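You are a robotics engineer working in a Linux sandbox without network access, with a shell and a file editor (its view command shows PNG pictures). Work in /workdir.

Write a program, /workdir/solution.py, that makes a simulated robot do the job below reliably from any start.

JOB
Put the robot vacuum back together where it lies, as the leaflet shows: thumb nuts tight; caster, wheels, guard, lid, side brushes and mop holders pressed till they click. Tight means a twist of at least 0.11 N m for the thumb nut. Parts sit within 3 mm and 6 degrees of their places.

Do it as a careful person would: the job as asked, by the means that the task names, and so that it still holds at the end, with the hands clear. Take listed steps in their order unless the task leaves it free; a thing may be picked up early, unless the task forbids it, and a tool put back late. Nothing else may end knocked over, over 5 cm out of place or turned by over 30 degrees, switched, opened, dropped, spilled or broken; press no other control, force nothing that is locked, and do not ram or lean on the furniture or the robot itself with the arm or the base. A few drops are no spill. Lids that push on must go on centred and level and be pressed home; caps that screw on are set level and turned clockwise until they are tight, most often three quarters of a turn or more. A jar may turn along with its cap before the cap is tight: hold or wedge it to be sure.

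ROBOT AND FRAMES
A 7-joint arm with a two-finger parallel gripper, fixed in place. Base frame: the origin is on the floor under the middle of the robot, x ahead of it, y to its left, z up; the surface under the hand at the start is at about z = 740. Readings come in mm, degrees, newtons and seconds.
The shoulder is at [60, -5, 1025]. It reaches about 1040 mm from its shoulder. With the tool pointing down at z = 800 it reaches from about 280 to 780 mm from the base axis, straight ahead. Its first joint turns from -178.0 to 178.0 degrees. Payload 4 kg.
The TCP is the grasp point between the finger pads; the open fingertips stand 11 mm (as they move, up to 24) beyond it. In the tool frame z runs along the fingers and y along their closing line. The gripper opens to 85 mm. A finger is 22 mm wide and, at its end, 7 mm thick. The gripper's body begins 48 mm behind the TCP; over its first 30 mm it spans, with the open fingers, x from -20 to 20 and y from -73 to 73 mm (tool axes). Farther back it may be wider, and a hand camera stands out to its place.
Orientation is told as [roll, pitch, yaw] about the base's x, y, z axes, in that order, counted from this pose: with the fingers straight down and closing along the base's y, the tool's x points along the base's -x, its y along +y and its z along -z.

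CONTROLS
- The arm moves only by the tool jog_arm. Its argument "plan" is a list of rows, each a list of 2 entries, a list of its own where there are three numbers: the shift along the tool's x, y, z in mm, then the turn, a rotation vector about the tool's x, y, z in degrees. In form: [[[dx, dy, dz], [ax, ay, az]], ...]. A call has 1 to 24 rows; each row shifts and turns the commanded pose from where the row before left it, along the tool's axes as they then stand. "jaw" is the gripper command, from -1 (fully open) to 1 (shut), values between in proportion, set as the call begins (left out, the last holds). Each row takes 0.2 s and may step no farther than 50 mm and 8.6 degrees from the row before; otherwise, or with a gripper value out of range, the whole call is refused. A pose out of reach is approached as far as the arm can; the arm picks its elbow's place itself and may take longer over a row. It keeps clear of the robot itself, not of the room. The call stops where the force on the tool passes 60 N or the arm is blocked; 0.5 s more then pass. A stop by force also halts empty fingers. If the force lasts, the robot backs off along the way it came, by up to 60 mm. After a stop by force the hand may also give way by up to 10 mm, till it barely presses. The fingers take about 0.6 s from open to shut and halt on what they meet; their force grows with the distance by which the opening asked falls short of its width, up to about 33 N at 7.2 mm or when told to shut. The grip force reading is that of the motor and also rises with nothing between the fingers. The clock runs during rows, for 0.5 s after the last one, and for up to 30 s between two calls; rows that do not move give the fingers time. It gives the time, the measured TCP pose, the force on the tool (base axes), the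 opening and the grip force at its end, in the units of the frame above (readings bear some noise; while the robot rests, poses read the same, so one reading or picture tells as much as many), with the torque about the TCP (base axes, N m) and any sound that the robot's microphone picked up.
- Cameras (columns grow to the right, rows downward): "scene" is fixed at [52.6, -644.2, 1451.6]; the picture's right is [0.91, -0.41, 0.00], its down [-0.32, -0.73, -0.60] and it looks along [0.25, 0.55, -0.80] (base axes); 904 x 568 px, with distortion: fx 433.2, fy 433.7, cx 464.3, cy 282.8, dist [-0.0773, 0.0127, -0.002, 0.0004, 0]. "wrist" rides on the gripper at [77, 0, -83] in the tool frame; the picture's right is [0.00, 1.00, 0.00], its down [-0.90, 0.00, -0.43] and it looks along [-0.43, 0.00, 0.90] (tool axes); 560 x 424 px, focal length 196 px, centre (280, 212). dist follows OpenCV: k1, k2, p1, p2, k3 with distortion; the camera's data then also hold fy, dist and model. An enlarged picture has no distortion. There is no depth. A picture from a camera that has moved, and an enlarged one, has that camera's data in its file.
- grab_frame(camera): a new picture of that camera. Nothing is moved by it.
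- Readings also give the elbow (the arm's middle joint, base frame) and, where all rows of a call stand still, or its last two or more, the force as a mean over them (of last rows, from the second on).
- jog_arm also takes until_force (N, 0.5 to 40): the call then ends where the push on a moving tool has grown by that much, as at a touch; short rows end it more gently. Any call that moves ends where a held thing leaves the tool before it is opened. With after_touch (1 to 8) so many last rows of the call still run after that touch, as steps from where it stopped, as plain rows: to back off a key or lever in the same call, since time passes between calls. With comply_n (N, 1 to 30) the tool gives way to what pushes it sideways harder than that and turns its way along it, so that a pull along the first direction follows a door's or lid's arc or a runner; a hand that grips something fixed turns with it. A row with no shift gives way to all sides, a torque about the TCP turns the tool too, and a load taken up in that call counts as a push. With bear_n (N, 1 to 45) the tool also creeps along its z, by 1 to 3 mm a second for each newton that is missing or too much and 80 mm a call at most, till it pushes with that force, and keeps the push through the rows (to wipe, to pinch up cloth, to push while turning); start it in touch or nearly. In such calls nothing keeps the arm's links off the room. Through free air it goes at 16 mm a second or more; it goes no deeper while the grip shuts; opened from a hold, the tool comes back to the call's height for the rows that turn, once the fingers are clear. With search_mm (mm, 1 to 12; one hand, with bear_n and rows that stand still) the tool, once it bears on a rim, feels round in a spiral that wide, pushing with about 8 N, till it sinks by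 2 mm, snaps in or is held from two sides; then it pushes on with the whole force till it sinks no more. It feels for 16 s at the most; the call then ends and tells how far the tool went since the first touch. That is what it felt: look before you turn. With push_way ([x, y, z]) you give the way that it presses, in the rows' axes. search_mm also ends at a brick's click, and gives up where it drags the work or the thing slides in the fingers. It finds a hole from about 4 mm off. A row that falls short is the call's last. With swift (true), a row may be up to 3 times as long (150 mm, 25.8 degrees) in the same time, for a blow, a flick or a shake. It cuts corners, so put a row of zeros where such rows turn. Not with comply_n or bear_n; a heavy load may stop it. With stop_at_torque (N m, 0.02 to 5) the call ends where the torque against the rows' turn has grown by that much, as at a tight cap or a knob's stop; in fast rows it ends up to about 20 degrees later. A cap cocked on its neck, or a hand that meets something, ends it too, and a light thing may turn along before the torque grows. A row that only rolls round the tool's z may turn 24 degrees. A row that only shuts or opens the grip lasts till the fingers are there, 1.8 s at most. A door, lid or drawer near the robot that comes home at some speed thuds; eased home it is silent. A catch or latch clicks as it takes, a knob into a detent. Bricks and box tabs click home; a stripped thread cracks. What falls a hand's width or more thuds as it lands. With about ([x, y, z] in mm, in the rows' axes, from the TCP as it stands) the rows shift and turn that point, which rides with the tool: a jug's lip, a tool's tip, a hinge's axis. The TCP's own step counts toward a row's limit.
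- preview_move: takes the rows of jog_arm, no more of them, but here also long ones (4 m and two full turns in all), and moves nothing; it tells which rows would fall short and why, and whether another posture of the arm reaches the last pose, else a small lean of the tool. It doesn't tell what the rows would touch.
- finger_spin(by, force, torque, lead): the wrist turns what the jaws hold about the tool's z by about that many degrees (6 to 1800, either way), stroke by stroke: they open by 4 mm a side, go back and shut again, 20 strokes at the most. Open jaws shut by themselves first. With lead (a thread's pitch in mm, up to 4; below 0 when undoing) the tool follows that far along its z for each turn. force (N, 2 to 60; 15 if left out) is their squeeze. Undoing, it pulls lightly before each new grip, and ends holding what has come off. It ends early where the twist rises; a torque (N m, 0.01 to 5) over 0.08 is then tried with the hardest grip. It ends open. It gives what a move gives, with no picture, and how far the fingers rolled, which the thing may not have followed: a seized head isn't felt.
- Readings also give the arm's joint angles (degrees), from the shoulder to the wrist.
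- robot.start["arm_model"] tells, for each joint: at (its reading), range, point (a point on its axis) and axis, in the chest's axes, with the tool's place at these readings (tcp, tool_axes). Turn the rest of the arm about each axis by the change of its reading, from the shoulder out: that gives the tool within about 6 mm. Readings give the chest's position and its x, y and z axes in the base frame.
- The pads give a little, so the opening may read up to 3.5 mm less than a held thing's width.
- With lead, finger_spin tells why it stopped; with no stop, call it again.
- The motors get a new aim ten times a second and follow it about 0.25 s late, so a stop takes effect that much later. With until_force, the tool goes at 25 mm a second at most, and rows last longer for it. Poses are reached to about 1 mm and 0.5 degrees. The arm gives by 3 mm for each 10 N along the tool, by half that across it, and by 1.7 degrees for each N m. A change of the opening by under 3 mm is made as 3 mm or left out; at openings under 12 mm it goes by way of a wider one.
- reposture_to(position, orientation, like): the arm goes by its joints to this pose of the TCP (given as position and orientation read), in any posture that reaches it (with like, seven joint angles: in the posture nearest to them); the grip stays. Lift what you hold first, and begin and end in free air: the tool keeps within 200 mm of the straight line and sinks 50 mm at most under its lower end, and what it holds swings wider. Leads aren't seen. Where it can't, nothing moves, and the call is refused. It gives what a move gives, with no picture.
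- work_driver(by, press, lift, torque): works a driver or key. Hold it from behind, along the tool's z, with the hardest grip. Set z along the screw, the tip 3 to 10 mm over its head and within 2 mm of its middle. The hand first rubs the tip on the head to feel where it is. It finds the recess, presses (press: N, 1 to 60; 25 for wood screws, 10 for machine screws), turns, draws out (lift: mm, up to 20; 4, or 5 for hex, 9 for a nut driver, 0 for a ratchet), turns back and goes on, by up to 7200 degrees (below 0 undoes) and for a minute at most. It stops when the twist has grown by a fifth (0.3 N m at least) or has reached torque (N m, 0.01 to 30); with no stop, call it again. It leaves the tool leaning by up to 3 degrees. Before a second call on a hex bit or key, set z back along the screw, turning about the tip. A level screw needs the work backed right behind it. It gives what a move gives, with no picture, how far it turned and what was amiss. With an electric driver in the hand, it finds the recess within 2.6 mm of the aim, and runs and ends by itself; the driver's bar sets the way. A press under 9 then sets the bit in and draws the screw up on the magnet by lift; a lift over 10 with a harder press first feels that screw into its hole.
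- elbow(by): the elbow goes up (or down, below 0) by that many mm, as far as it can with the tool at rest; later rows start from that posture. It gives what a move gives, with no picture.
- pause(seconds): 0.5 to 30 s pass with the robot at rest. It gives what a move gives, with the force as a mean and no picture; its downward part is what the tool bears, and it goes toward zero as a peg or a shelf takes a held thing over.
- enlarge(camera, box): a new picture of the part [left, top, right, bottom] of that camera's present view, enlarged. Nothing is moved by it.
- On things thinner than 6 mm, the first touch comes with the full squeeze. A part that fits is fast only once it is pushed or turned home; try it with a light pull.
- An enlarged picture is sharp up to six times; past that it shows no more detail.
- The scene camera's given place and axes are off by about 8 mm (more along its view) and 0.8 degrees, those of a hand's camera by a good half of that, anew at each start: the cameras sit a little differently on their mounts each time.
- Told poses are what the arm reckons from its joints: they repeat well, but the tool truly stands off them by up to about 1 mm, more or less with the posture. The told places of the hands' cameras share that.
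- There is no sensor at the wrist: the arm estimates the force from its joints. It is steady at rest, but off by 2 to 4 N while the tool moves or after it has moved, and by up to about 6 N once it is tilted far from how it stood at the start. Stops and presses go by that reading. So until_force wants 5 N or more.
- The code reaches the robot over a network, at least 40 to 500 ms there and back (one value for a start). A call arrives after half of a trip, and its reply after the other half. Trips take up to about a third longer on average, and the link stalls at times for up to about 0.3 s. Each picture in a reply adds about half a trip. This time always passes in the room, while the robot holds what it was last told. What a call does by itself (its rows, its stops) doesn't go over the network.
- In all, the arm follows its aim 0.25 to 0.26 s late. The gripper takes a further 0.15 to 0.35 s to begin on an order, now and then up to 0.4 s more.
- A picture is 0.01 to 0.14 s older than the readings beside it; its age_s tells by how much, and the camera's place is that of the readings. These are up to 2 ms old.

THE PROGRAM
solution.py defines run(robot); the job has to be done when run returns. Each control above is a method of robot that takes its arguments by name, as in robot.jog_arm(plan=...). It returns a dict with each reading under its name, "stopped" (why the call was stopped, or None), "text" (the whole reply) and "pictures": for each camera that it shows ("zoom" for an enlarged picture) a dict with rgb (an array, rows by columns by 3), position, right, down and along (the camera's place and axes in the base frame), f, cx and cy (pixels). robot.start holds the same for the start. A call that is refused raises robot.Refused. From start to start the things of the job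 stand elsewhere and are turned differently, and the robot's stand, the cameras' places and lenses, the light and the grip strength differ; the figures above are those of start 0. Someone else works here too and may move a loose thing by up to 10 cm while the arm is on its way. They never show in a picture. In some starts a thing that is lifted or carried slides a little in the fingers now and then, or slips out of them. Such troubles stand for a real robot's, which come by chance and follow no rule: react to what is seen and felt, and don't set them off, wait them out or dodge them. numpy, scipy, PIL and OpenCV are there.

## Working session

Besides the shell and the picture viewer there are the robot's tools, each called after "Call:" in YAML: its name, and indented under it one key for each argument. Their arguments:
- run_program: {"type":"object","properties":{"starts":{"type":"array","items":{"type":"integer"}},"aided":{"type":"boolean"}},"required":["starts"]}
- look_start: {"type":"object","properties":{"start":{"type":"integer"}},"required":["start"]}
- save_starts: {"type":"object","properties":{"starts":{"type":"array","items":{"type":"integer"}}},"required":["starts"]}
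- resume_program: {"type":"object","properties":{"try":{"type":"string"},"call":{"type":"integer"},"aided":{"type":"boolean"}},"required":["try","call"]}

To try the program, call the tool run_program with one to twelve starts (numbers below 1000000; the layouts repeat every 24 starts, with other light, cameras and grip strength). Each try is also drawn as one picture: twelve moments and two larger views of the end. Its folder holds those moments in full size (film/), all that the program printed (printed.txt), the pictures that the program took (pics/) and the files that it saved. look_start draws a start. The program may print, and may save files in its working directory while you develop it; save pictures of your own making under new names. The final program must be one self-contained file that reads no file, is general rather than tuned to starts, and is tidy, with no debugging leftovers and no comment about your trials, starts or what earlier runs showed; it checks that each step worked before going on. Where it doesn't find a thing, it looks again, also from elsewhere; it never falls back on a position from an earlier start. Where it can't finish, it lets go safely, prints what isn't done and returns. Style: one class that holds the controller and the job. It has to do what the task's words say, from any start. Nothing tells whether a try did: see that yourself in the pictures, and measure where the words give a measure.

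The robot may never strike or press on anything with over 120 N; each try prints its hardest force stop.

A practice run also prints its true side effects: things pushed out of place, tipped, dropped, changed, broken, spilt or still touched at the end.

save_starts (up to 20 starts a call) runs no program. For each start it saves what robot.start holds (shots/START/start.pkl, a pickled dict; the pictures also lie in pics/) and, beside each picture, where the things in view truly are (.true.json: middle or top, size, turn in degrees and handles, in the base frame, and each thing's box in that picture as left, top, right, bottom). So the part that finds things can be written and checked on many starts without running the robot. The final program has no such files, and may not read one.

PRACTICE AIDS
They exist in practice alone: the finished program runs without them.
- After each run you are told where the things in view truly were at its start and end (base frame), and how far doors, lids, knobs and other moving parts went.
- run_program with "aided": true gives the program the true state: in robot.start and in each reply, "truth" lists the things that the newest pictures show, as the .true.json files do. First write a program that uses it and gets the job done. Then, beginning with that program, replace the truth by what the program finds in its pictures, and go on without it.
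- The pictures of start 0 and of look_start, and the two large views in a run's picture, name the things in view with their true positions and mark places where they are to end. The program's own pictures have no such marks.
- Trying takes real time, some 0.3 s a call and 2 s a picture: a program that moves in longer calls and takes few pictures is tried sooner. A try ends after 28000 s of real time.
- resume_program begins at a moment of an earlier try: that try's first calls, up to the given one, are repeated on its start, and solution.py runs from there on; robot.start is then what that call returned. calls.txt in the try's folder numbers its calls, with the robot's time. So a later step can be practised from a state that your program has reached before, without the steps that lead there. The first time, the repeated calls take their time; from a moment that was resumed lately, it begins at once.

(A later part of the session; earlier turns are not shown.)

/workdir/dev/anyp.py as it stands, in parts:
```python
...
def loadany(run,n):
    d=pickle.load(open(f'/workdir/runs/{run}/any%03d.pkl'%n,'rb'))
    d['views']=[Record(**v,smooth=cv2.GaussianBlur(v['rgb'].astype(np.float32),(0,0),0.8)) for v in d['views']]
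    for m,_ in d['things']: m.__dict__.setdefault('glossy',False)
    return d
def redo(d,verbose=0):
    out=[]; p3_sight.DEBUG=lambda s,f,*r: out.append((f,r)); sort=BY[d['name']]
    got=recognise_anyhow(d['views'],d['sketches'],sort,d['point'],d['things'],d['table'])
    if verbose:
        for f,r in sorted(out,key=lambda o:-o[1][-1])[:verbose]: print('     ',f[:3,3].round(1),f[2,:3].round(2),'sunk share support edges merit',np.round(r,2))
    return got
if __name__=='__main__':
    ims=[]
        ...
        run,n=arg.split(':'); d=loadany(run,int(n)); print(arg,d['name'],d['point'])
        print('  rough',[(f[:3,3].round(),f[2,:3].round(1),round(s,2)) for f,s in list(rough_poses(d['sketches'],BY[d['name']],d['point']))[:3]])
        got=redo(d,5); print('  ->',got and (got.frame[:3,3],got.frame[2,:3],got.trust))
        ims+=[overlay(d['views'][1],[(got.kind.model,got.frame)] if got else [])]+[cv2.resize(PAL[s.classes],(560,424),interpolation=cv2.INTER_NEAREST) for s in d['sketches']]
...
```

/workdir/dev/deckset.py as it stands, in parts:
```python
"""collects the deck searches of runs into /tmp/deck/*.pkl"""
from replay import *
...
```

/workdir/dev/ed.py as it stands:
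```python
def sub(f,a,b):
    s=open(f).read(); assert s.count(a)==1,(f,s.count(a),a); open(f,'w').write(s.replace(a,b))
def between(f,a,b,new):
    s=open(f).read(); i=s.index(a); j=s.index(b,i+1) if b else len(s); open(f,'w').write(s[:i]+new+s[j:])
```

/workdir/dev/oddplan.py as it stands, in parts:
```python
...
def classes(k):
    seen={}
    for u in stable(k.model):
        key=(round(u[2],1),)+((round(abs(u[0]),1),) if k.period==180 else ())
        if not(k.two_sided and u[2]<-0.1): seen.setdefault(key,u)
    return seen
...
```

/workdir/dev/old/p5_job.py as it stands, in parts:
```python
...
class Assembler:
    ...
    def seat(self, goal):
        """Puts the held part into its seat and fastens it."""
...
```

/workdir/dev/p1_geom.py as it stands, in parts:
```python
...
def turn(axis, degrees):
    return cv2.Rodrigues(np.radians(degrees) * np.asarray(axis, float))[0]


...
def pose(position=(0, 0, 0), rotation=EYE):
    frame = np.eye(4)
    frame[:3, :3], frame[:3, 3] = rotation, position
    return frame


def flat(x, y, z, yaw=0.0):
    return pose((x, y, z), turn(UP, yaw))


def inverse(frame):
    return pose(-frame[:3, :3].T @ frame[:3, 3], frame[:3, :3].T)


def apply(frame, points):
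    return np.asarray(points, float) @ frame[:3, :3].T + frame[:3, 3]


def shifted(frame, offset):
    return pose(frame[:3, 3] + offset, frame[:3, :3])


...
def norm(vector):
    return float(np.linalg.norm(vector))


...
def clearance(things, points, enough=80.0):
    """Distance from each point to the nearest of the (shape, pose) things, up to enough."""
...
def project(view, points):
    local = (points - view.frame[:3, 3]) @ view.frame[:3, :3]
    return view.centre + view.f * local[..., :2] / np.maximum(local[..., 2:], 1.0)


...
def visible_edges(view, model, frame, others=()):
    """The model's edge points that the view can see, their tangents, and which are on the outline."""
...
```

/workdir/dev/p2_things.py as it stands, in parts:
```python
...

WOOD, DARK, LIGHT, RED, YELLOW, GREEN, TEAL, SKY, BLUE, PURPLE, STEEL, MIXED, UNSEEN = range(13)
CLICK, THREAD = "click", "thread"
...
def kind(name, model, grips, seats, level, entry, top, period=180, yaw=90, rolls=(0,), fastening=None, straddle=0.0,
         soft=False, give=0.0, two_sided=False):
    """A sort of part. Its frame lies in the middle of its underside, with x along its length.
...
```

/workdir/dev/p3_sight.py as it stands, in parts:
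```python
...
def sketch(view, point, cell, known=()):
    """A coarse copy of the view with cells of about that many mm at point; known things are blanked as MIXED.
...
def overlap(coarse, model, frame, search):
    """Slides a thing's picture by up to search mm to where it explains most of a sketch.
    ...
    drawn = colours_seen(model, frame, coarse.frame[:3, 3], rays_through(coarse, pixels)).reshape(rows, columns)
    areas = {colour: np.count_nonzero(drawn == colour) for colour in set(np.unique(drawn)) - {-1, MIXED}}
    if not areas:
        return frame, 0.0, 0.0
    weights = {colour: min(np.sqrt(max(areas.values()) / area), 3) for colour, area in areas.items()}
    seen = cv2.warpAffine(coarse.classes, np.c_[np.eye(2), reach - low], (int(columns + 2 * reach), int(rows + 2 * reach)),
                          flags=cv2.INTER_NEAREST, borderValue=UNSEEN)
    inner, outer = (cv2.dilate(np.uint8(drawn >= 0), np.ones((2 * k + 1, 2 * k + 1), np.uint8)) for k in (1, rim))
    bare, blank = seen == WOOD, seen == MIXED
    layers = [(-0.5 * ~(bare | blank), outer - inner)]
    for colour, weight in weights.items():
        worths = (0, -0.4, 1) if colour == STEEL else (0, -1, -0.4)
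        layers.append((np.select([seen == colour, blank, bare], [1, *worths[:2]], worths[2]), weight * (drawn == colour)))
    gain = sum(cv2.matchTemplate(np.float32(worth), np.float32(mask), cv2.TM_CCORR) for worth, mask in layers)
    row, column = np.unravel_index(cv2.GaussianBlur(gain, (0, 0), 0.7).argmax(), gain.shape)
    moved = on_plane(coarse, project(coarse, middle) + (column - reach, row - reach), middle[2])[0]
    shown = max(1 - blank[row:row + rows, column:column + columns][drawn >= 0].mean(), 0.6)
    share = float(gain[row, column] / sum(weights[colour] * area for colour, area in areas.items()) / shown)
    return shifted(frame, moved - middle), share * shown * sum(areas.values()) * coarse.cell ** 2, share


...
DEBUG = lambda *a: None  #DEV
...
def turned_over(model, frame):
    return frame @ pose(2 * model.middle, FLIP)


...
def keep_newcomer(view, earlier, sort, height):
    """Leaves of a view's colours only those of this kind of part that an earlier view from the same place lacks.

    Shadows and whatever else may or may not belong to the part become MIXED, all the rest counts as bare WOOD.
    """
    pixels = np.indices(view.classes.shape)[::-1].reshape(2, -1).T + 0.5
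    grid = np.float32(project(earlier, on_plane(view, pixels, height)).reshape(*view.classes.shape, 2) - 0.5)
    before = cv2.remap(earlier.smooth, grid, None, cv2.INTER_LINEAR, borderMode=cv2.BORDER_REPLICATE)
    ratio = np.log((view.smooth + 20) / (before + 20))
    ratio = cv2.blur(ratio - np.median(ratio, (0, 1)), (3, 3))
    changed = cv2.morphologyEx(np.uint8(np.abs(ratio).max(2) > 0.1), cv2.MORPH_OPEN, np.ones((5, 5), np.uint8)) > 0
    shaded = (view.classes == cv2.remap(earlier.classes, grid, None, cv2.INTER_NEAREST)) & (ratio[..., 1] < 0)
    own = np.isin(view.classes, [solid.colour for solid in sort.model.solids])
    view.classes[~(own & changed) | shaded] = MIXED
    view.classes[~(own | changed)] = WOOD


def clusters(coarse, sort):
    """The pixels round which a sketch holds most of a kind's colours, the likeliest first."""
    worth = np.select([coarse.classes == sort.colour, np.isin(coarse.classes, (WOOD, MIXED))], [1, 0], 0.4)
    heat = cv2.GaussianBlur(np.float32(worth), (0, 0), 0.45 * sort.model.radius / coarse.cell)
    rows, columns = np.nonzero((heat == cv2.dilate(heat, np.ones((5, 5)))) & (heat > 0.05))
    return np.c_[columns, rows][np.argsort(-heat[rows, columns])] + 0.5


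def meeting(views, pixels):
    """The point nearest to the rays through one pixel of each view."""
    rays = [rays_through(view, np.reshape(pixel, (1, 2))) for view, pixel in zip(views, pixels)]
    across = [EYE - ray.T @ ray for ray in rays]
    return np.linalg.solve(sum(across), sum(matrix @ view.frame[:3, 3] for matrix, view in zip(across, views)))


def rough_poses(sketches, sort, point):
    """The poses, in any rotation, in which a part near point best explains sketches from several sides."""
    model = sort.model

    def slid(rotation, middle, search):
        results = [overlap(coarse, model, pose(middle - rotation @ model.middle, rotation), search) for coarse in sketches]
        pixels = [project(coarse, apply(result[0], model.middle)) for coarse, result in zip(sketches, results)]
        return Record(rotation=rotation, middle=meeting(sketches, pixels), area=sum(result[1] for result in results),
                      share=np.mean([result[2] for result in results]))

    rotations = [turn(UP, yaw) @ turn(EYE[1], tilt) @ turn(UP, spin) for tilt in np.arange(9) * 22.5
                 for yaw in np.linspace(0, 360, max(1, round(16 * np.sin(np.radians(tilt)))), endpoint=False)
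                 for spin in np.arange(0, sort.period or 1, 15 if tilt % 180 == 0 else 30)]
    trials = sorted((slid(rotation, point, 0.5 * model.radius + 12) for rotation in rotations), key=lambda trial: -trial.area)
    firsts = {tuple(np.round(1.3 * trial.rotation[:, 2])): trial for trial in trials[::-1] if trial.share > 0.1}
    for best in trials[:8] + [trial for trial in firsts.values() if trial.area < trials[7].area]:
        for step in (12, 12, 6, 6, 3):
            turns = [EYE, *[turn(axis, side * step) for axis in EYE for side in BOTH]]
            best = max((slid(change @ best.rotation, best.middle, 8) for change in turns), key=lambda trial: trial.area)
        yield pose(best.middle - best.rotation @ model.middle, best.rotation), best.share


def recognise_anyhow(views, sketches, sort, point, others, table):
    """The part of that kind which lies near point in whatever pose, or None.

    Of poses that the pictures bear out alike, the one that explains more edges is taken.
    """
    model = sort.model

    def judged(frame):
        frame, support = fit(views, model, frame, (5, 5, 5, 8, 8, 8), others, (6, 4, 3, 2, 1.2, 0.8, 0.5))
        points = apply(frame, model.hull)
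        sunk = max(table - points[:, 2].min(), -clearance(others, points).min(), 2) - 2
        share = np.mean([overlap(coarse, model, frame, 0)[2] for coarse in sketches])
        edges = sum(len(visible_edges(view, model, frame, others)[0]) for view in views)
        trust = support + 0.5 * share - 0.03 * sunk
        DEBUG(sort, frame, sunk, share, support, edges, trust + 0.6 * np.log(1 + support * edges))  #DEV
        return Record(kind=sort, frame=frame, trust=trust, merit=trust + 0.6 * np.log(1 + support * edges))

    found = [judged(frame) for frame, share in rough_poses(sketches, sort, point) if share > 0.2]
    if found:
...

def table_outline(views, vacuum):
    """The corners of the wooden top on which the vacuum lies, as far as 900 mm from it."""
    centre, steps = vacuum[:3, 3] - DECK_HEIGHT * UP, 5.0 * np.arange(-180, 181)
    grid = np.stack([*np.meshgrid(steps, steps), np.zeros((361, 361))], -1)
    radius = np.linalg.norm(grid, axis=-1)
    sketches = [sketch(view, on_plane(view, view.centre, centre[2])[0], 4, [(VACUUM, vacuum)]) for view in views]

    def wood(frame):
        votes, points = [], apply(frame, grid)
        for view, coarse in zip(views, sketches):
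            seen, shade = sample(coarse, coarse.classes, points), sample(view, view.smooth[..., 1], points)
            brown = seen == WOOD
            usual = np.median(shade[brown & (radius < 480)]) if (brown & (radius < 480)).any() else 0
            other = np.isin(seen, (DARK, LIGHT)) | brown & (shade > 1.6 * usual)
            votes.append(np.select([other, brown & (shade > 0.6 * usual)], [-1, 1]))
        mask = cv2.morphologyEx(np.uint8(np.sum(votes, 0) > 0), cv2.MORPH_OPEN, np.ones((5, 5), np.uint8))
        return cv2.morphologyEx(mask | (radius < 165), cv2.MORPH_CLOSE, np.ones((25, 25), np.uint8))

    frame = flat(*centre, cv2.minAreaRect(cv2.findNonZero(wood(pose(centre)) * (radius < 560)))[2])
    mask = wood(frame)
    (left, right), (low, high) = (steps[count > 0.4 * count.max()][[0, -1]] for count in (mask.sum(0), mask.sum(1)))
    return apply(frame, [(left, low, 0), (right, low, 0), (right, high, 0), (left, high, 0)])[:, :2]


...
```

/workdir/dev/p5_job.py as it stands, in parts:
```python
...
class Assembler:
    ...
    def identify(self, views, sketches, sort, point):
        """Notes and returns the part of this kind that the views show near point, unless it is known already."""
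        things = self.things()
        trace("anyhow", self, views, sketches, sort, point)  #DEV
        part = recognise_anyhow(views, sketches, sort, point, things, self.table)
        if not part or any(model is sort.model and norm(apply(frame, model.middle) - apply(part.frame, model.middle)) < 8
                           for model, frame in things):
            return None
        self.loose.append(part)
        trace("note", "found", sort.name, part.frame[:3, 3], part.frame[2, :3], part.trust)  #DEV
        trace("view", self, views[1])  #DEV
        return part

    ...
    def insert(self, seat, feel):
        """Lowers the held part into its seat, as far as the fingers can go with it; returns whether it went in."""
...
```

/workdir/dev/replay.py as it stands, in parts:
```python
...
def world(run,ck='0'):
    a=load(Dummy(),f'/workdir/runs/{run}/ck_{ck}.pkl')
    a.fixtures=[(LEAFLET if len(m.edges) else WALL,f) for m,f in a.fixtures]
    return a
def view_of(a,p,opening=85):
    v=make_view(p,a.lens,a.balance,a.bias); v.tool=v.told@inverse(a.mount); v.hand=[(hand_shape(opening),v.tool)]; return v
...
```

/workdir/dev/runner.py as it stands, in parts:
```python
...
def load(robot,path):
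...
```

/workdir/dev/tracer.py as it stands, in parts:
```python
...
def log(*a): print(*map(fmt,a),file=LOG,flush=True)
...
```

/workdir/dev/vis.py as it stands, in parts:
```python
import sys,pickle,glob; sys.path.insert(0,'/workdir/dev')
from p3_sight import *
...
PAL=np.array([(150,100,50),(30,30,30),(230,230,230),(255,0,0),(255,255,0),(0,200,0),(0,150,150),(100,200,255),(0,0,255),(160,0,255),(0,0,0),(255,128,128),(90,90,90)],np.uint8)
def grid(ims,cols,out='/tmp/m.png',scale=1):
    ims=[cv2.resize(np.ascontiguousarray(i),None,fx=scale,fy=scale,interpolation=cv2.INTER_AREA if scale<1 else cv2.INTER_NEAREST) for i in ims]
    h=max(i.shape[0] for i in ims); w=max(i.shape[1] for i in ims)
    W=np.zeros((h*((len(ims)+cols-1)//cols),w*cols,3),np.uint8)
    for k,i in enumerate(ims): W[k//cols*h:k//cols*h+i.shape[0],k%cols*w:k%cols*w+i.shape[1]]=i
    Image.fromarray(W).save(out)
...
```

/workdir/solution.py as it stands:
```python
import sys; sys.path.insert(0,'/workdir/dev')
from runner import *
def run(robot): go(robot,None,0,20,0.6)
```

View /tmp/m.png

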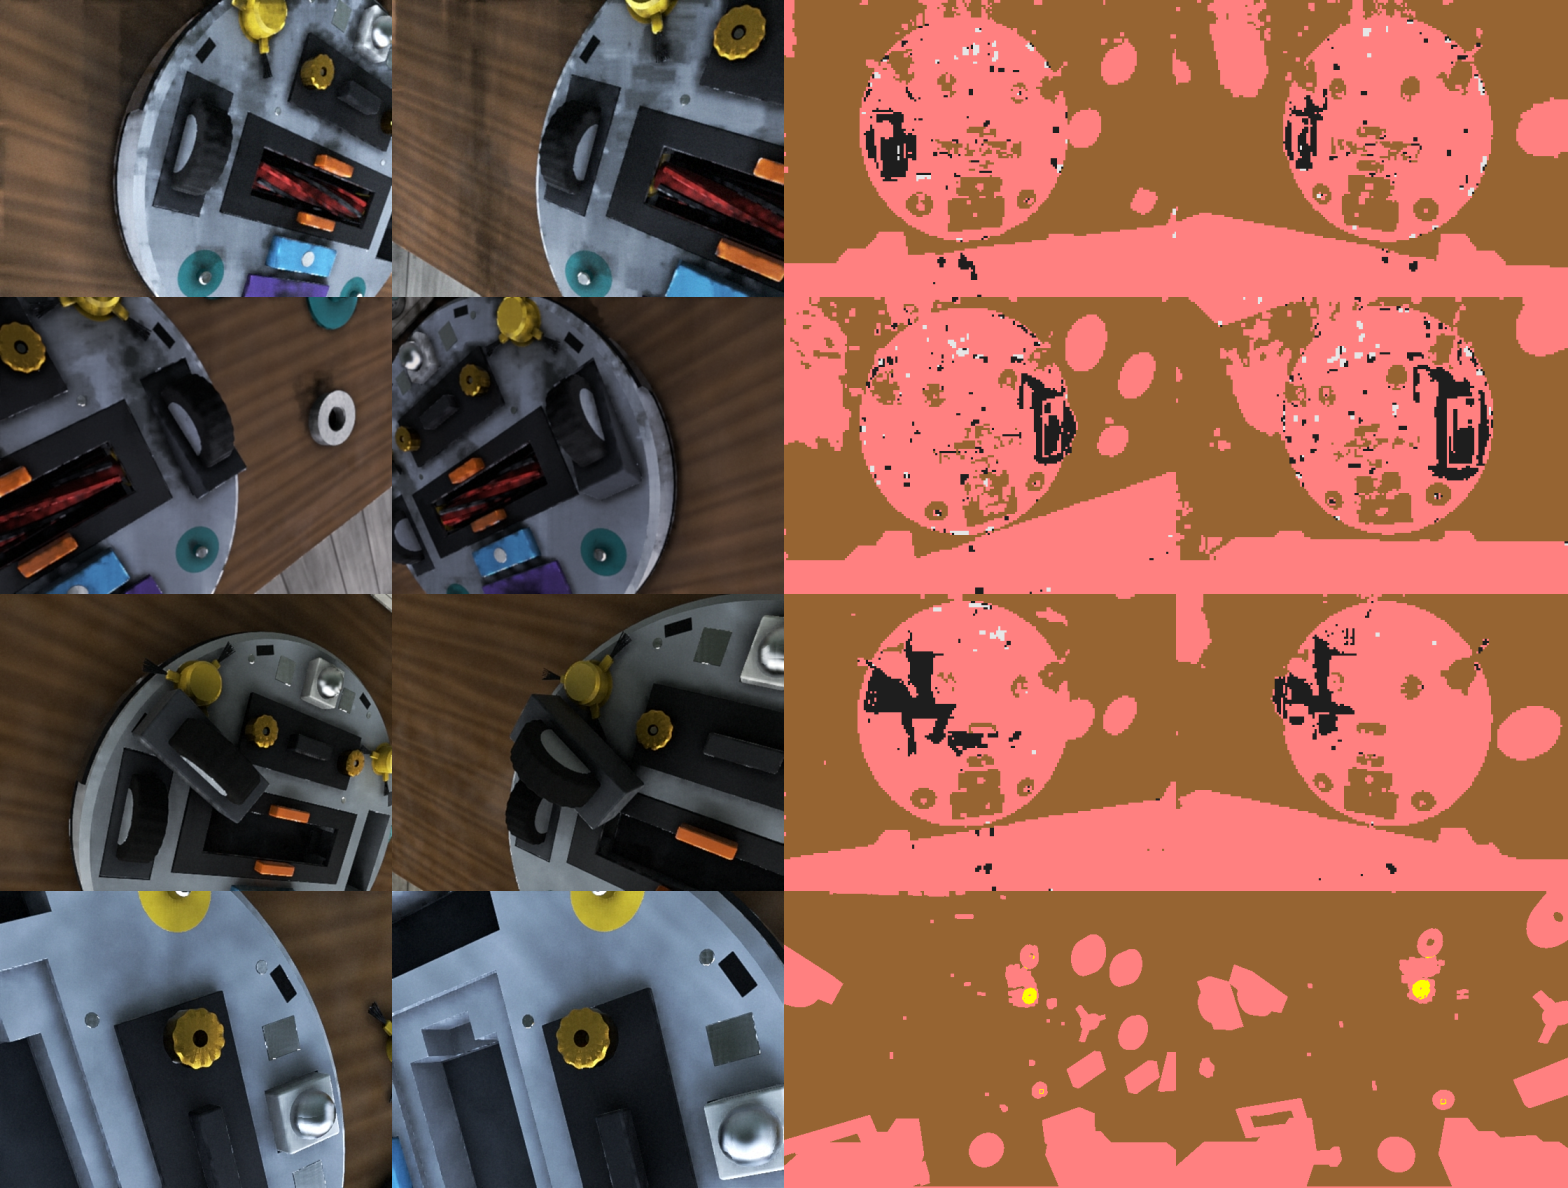

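```bash
cd /workdir/dev; export OMP_NUM_THREADS=1; python deckset.py $(cd ../runs; ls -d 022_*) 2>&1 | grep -v '\[\] -' | cut -c5-120 | sed 's/\] [a-z]* [a-z]* \[/] [/'; cat > /tmp/e.py <<'E'
import sys; sys.path.insert(0,'/workdir/dev')
from ed import *
f='/workdir/dev/p2_things.py'
sub(f,'STEEL, MIXED, UNSEEN = range(13)','STEEL, MIXED, UNSEEN, STALE = range(14)')
f='/workdir/dev/p3_sight.py'
sub(f,'''    """Leaves of a view's colours only those of this kind of part that an earlier view from the same place lacks.

    Shadows and whatever else may or may not belong to the part become MIXED, all the rest counts as bare WOOD.
    """''','''    """Leaves of a view's colours only those of this kind of part that an earlier view from the same place lacks.

    STALE is added to the colour of what has not changed; shadows and other changes become MIXED.
    """''')
sub(f,'''    view.classes[~(own & changed) | shaded] = MIXED
    view.classes[~(own | changed)] = WOOD
''','''    view.classes[changed & ~own] = MIXED
    view.classes[~changed | shaded & own] += STALE
''')
sub(f,'''np.isin(coarse.classes, (WOOD, MIXED))], [1, 0], 0.4)''','''coarse.classes >= MIXED], [1, 0], 0.4)''')
sub(f,'''    bare, blank = seen == WOOD, seen == MIXED
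''','''    bare, blank = (seen == WOOD) | (seen >= STALE), seen == MIXED
''')
sub(f,'''        layers.append((np.select([seen == colour, blank, bare], [1, *worths[:2]], worths[2]), weight * (drawn == colour)))''',
'''        worth = np.select([seen == colour, seen == colour + STALE, blank, bare], [1, 0.3, *worths[:2]], worths[2])
        layers.append((worth, weight * (drawn == colour)))''')
f='/workdir/dev/vis.py'
sub(f,"def grid(","PAL=np.vstack([PAL,PAL//3+(0,30,60)]).astype(np.uint8)\ndef grid(")
E
python /tmp/e.py
```

```text
start19_1_0 ball caster [2] [650.18 18.76 802.64] [0.78 0.03 0.63] 1.27
start19_4_0 thumb nut [4] -
start19_6_0 brush roller [6] [536.41 18.98 813.21] [0.00 0.76 -0.65] 1.29
start19_7_0 roller guard [10] [525.59 163.82 807.01] [-0.01 -0.01 1.00] 1.23
start19_9_0 foam filter [11] [537.65 144.37 794.13] [-0.00 0.56 0.83] 0.76
start19_9_1 foam filter [12] -
start19_10_0 pleated filter [15] [609.24 -65.11 814.67] [-0.00 -0.43 0.90] 1.33
start19_14_0 drive wheel [16] -
start20_4_0 thumb nut [3] [562.63 5.66 810.96] [-0.43 -0.07 0.90] 0.99
start20_5_1 thumb nut [5] -
start20_5_2 thumb nut [7] -
start20_8_0 dust cassette [14] [344.92 -79.95 793.36] [-0.00 -1.00 -0.00] 1.46
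start20_13_0 side brush [18] [611.38 -135.26 806.02] [-0.02 0.00 1.00] 1.22
start20_18_0 mop pad [22] [385.46 10.81 810.23] [-0.00 -0.01 1.00] 1.41
start20_19_0 mop pad [23] [476.17 -297.14 740.50] [-0.00 0.01 1.00] 1.31
start21_0_0 water cartridge [1] [292.49 -384.80 806.86] [0.00 -0.00 1.00] 1.34
start21_4_0 thumb nut [5] [480.87 -310.32 816.78] [-0.01 -0.00 1.00] 1.33
start21_6_0 brush roller [6] [394.05 -295.77 796.95] [0.00 0.64 0.77] 1.25
start21_12_0 side brush [10] [530.85 -282.73 807.33] [0.02 0.03 1.00] 1.25
start21_13_0 side brush [11] -
start21_14_0 drive wheel [13] [444.50 -280.09 823.01] [0.00 -0.01 1.00] 1.19
start22_1_0 ball caster [3] [570.76 81.74 805.71] [-0.00 -0.00 1.00] 1.30
start22_3_0 battery cover [4] [555.01 101.56 806.77] [-0.00 0.02 1.00] 1.37
start22_14_0 drive wheel [6] -
start22_15_1 drive wheel [9] -
start23_0_0 water cartridge [1] [456.96 -126.28 803.56] [-0.37 0.93 0.01] 1.37
start23_3_0 battery cover [3] [556.52 -85.72 806.84] [-0.00 -0.04 1.00] 1.25
start23_4_0 thumb nut [4] [557.51 -34.10 816.48] [-0.02 0.04 1.00] 1.28
start23_8_0 dust cassette [7] [368.21 -98.97 788.95] [0.47 -0.00 0.88] 1.16
start23_12_0 side brush [9] [573.95 20.19 808.27] [-0.04 -0.02 1.00] 1.17
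start23_15_0 drive wheel [10, 11] -
start23_18_0 mop pad [20] [481.87 -18.42 808.21] [0.01 0.01 1.00] 1.22
start23_19_0 mop pad [21] -
start6_2_0 battery pack [2] [580.18 -154.86 791.35] [0.45 0.01 0.89] 1.43
start6_4_0 thumb nut [6] [641.08 -156.77 818.96] [-0.76 -0.03 0.65] 1.14
start6_4_1 thumb nut [7] [669.27 -156.97 807.94] [-0.84 0.17 0.51] 0.92
start6_4_2 thumb nut [8, 9] -
```

```bash
cd /workdir/dev; export OMP_NUM_THREADS=1; cat > /tmp/e.py <<'E'
import sys; sys.path.insert(0,'/workdir/dev')
from ed import *
f='/workdir/dev/p3_sight.py'
between(f,'def rough_poses(','def table_outline','''def rough_poses(sketches, sort, point):
    """The poses in which a part near point best explains sketches from several sides: level ones, and any others."""
    model = sort.model

    def slid(rotation, middle, search):
        results = [overlap(coarse, model, pose(middle - rotation @ model.middle, rotation), search) for coarse in sketches]
        pixels = [project(coarse, apply(result[0], model.middle)) for coarse, result in zip(sketches, results)]
        return Record(rotation=rotation, middle=meeting(sketches, pixels), area=sum(result[1] for result in results),
                      share=np.mean([result[2] for result in results]))

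    rotations = [turn(UP, yaw) @ turn(EYE[1], tilt) @ turn(UP, spin) for tilt in np.arange(9) * 22.5
                 for yaw in np.linspace(0, 360, max(1, round(16 * np.sin(np.radians(tilt)))), endpoint=False)
                 for spin in np.arange(0, sort.period or 1, 15 if tilt % 180 == 0 else 30)]
    trials = sorted((slid(rotation, point, 0.5 * model.radius + 12) for rotation in rotations), key=lambda trial: -trial.area)
    firsts = {tuple(np.round(1.3 * trial.rotation[:, 2])): trial for trial in trials[::-1] if trial.share > 0.1}
    levels = {tuple(np.round(trial.rotation[2])): trial for trial in trials[::-1] if is_level(trial.rotation)}
    starts = [(trial, EYE) for trial in trials[:8] + [trial for trial in firsts.values() if trial.area < trials[7].area]]
    for best, axes in starts + [(trial, [UP]) for trial in levels.values()]:
        for step in (12, 12, 6, 6, 3):
            turns = [EYE, *[turn(axis, side * step) for axis in axes for side in BOTH]]
            best = max((slid(change @ best.rotation, best.middle, 8) for change in turns), key=lambda trial: trial.area)
        if best.share > 0.15:
            yield pose(best.middle - best.rotation @ model.middle, best.rotation)


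def is_level(rotation):
    return np.abs(rotation[2, :3]).max() > 0.995


def recognise_anyhow(views, sketches, sort, point, others, table, seats=()):
    """The part of that kind which lies near point in whatever pose, perhaps in or over one of the seats, or None.

    Of poses that the pictures bear out alike, a level one and one that explains more edges is preferred.
    """
    model = sort.model

    def judged(frame, tilt=8.0):
        frame, support = fit(views, model, frame, (5, 5, 5, tilt, tilt, 8), others, (6, 4, 3, 2, 1.2, 0.8, 0.5))
        points = apply(frame, model.hull)
        sunk = max(table - points[:, 2].min(), -clearance(others, points).min(), 2) - 2
        share = np.mean([overlap(coarse, model, frame, 0)[2] for coarse in sketches])
        edges = sum(len(visible_edges(view, model, frame, others)[0]) for view in views)
        trust = support + 0.5 * share - 0.03 * sunk
        merit = trust + 0.6 * np.log(1 + support * edges) + 0.1 * is_level(frame)
        DEBUG(sort, frame, sunk, share, support, edges, merit)  #DEV
        return Record(kind=sort, frame=frame, trust=trust, merit=merit)

    frames = [*rough_poses(sketches, sort, point), *[
        shifted(seat, rise * UP) for seat in seats if norm((seat[:3, 3] - point)[:2]) < 0.5 * model.radius + 10
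        for rise in np.arange(0, sort.entry - sort.level + 4, 6)]]
    found = [judged(frame, 0.3 if is_level(frame) else 8) for frame in frames]
    if found:
        frame = max(found, key=lambda part: part.merit).frame
        found += [judged(frame @ pose(model.centre, rotation) @ pose(-model.centre))
                  for rotation in Rotation.create_group("O").as_matrix()]
    best = max((part for part in found if part.trust > 0.75), key=lambda part: part.merit, default=None)
    if best and sort.two_sided and best.frame[2, 2] < 0:
        best.frame = turned_over(model, best.frame)
    return best


''')
f='/workdir/dev/p5_job.py'
sub(f,'''        part = recognise_anyhow(views, sketches, sort, point, things, self.table)''','''        seats = [self.vacuum @ flat(*place, sort.level, sort.yaw) for place in sort.seats if sort.period != 120]
        part = recognise_anyhow(views, sketches, sort, point, things, self.table, seats)''')
f='/workdir/dev/anyp.py'
sub(f,"d['things'],d['table'])","d['things'],d['table'],[d['things'][0][1]@flat(*p,sort.level,sort.yaw) for p in sort.seats if sort.period!=120]); d['out']=out")
sub(f,"        print('  rough',[(f[:3,3].round(),f[2,:3].round(1),round(s,2)) for f,s in list(rough_poses(d['sketches'],BY[d['name']],d['point']))[:3]])\n","")
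E
python /tmp/e.py
cat > deckt.py <<'E'
"""deck searches anew: candidates, and recognition where close views exist; results to /tmp/deckres"""
from anyp import *
from multiprocessing import Pool
os.makedirs('/tmp/deckres',exist_ok=True)
def one(f):
    c=pickle.load(open(f,'rb')); a=world(c['run'],c['step']); sort=STEPS[int(c['step'])][0]; tag=os.path.basename(f)[:-4]
    vs=lambda k:[view_of(a,pic(x[:-4]+'png')) for x in c[k]]
    cell=max(sort.model.radius/20,1.4); sk=[]; mid=[]; txt=tag[2:].replace('_start','s')+' '+sort.name.split()[1]; ims=[]
    for v,e in zip(vs('now'),vs('ref')):
        keep_newcomer(v,e,sort,a.vacuum[2,3])
        s=sketch(v,a.vacuum[:3,3],cell,[(p.kind.model,p.frame) for p in a.loose if p.kind is not sort]); sk.append(s); mid.append(clusters(s,sort)[:3])
        ims+=[v.rgb,cv2.resize(PAL[s.classes],(560,424),interpolation=cv2.INTER_NEAREST)]
    ds=[loadany(c['run'],n) for n in c['anyn']]; done=False; n=0
    for px in product(*mid):
        p=meeting(sk,px); miss=max(norm(project(s,p)-q)*s.cell for s,q in zip(sk,px)); x,y,z=apply(inverse(a.vacuum),p)
        if miss<0.3*sort.model.radius+4 and np.hypot(x,y)<190 and -70<z<70 and not done:
            n+=1; d=next((d for d in ds if norm((d['point']-p)[:2])<40),None)
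            if d is None: txt+=f' c{np.round([x,y,z]).astype(int)}'; continue
            d=dict(d,sketches=sk,point=p); t=time.time(); got=redo(d); done=bool(got)
            old=c['found'] and np.array(c['found'][0].replace('[',' ').replace(']',' ').split()[4:],float)
            txt+=f' -> '+(f'up {got.frame[2,2]:.2f} tr {got.trust:.2f}' if got else 'None')+(f' (was {old[5]:.2f} {old[6]:.2f} d{norm(got.frame[:3,3]-old[:3]) if got else 0:.0f})' if len(old) else ' (was None)')
            pickle.dump((c['run'],d['views'],d['things'],sort.name,d['out'],got and got.frame),open(f'/tmp/deckres/{tag}_{n}.pkl','wb'))
    return txt,ims
if __name__=='__main__':
    fs=[f for f in sorted(glob.glob('/tmp/deck/*.pkl')) if not sys.argv[1:] or any(k in f for k in sys.argv[1:])]
    res=Pool(2).map(one,fs,1)
    print(' | '.join(t for t,_ in res if ' c[' in t and '->' not in t)); print('\n'.join(t for t,_ in res if '->' in t))
    if len(res)<7: grid([i for _,ims in res for i in ims],4,scale=0.7)
E
time python deckt.py
```

```text
0s0_4_1 nut c[  94 -104   12] | 0s17_10_1 filter c[-113   -2   -9] | 0s8_5_0 nut c[  96 -111    5] | 0s9_3_0 cover c[-76   4  64] | 0s9_5_0 nut c[100 116   9]
0s0_0_0 cartridge -> up 1.00 tr 1.38 (was 1.00 1.16 d0)
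0s0_10_0 filter -> up 0.97 tr 1.22 (was None)
0s17_6_0 roller -> up 1.00 tr 1.26 (was -1.00 1.01 d22)
0s17_8_1 cassette -> up 1.00 tr 1.44 (was 1.00 1.30 d0)
0s18_16_0 holder -> up 1.00 tr 1.35 (was 1.00 1.22 d0)
0s18_3_0 cover -> up 1.00 tr 1.35 (was 1.00 1.29 d0)
0s7_5_0 nut -> up 1.00 tr 0.96 (was None)
0s8_11_0 lid -> up 1.00 tr 1.38 (was 1.00 1.30 d0)
0s8_1_0 caster -> up 1.00 tr 1.18 (was 1.00 1.14 d0)
0s9_4_0 nut -> up 1.00 tr 1.39 (was None)
2s19_10_0 filter -> up 0.90 tr 1.27 (was 0.90 1.33 d0)
2s19_14_0 wheel -> up 1.00 tr 0.87 (was None)
2s19_1_0 caster -> up -0.50 tr 0.85 (was 0.63 1.27 d25)
2s19_4_0 nut -> None (was None)
2s19_6_0 roller -> up -0.65 tr 1.29 (was -0.65 1.29 d0)
2s19_7_0 guard -> up 1.00 tr 1.17 (was 1.00 1.23 d0)
2s19_9_0 filter -> up 0.84 tr 0.86 (was 0.83 0.76 d3)
2s19_9_1 filter -> up 0.64 tr 0.78 (was None)
2s20_13_0 brush -> up 1.00 tr 1.21 (was 1.00 1.22 d0)
2s20_18_0 pad -> up 1.00 tr 1.41 (was 1.00 1.41 d0)
2s20_19_0 pad -> up 1.00 tr 1.30 (was 1.00 1.31 d0)
2s20_4_0 nut -> up 0.87 tr 0.93 (was 0.90 0.99 d1)
2s20_5_1 nut -> up 1.00 tr 0.88 (was None)
2s20_5_2 nut -> up 1.00 tr 0.89 (was None)
2s20_8_0 cassette -> up -0.00 tr 1.46 (was -0.00 1.46 d0)
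2s21_0_0 cartridge -> up 1.00 tr 1.34 (was 1.00 1.34 d0)
2s21_12_0 brush -> up 1.00 tr 1.16 (was 1.00 1.25 d0)
2s21_13_0 brush -> None (was None)
2s21_14_0 wheel -> up 1.00 tr 1.08 (was 1.00 1.19 d0)
2s21_4_0 nut -> up 1.00 tr 1.33 (was 1.00 1.33 d0)
2s21_6_0 roller -> up 0.77 tr 1.25 (was 0.77 1.25 d0)
2s22_14_0 wheel -> None (was None)
2s22_15_1 wheel -> up 0.99 tr 1.00 (was None)
2s22_1_0 caster -> up 1.00 tr 1.26 (was 1.00 1.30 d0)
2s22_3_0 cover -> up 1.00 tr 1.37 (was 1.00 1.37 d0)
2s23_0_0 cartridge -> up 0.01 tr 1.37 (was 0.01 1.37 d0)
2s23_12_0 brush -> up 1.00 tr 1.11 (was 1.00 1.17 d0)
2s23_15_0 wheel -> up 0.94 tr 0.86 (was None)
2s23_18_0 pad -> up 1.00 tr 1.22 (was 1.00 1.22 d0)
2s23_19_0 pad -> None (was None)
2s23_3_0 cover -> up 1.00 tr 1.24 (was 1.00 1.25 d0)
2s23_4_0 nut -> up 1.00 tr 1.26 (was 1.00 1.28 d0)
2s23_8_0 cassette -> up 0.88 tr 1.16 (was 0.88 1.16 d0)
2s6_2_0 pack -> up 0.89 tr 1.38 (was 0.89 1.43 d0)
2s6_4_0 nut -> up 1.00 tr 1.38 (was 0.65 1.14 d5)
2s6_4_1 nut -> up 1.00 tr 1.33 (was 0.51 0.92 d6)
2s6_4_2 nut -> None (was None) -> None (was None)
real	3m12.054s
user	6m4.340s
sys	0m3.422s
```

```bash
cd /workdir; ls; ls dev; wc -l dev/p*.py; cat dev/build.py dev/devsol.sh; ls runs | tail -20
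```

```text
dev
pics
runs
shots
solution.py
start0
__pycache__
anyhow.py
anyp.py
base.py
build.py
chk.py
collect.py
deckset.py
deckt.py
devsol.sh
ed.py
fitparts.py
fitvac.py
lens0.npy
lg.sh
lowered.py
mont.py
nutfit.py
nutfit2.py
nutfit3.py
nutshots.py
oddplan.py
old
outl.py
p1_geom.py
p2_things.py
p3_sight.py
p4_plan.py
p5_job.py
plantest.py
refit.py
replay.py
runner.py
showp.py
slips.py
step.sh
sum.sh
survey0.pkl
survey1.pkl
survt.py
tab.py
tracer.py
truth.py
vis.py
   333 dev/p1_geom.py
   228 dev/p2_things.py
   397 dev/p3_sight.py
   158 dev/p4_plan.py
   877 dev/p5_job.py
    20 dev/plantest.py
  2013 total
import re,sys
out=[]
for n in ('p1_geom','p2_things','p3_sight','p4_plan','p5_job'):
    out.append(''.join(l for l in open(f'/workdir/dev/{n}.py') if '#DEV' not in l).strip('\n')+'\n')
s='\n\n'.join(out)
s=re.sub(r'\n{4,}','\n\n\n',s)
open(sys.argv[1] if len(sys.argv)>1 else '/workdir/solution.py','w').write(s)
compile(s,'solution.py','exec')
print(len(s.split('\n')),'lines; longest',max(map(len,s.split('\n'))))
#!/bin/bash
printf "import sys; sys.path.insert(0,'/workdir/dev')\nfrom runner import *\ndef run(robot): ${1:-go(robot,None,0,20)}\n" > /workdir/solution.py; cat /workdir/solution.py
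018_start38
019_start0
019_start1
019_start4
019_start6
019_start7
019_start8
020_start0
020_start17
020_start18
020_start7
020_start8
020_start9
021_start7
022_start19
022_start20
022_start21
022_start22
022_start23
022_start6
```

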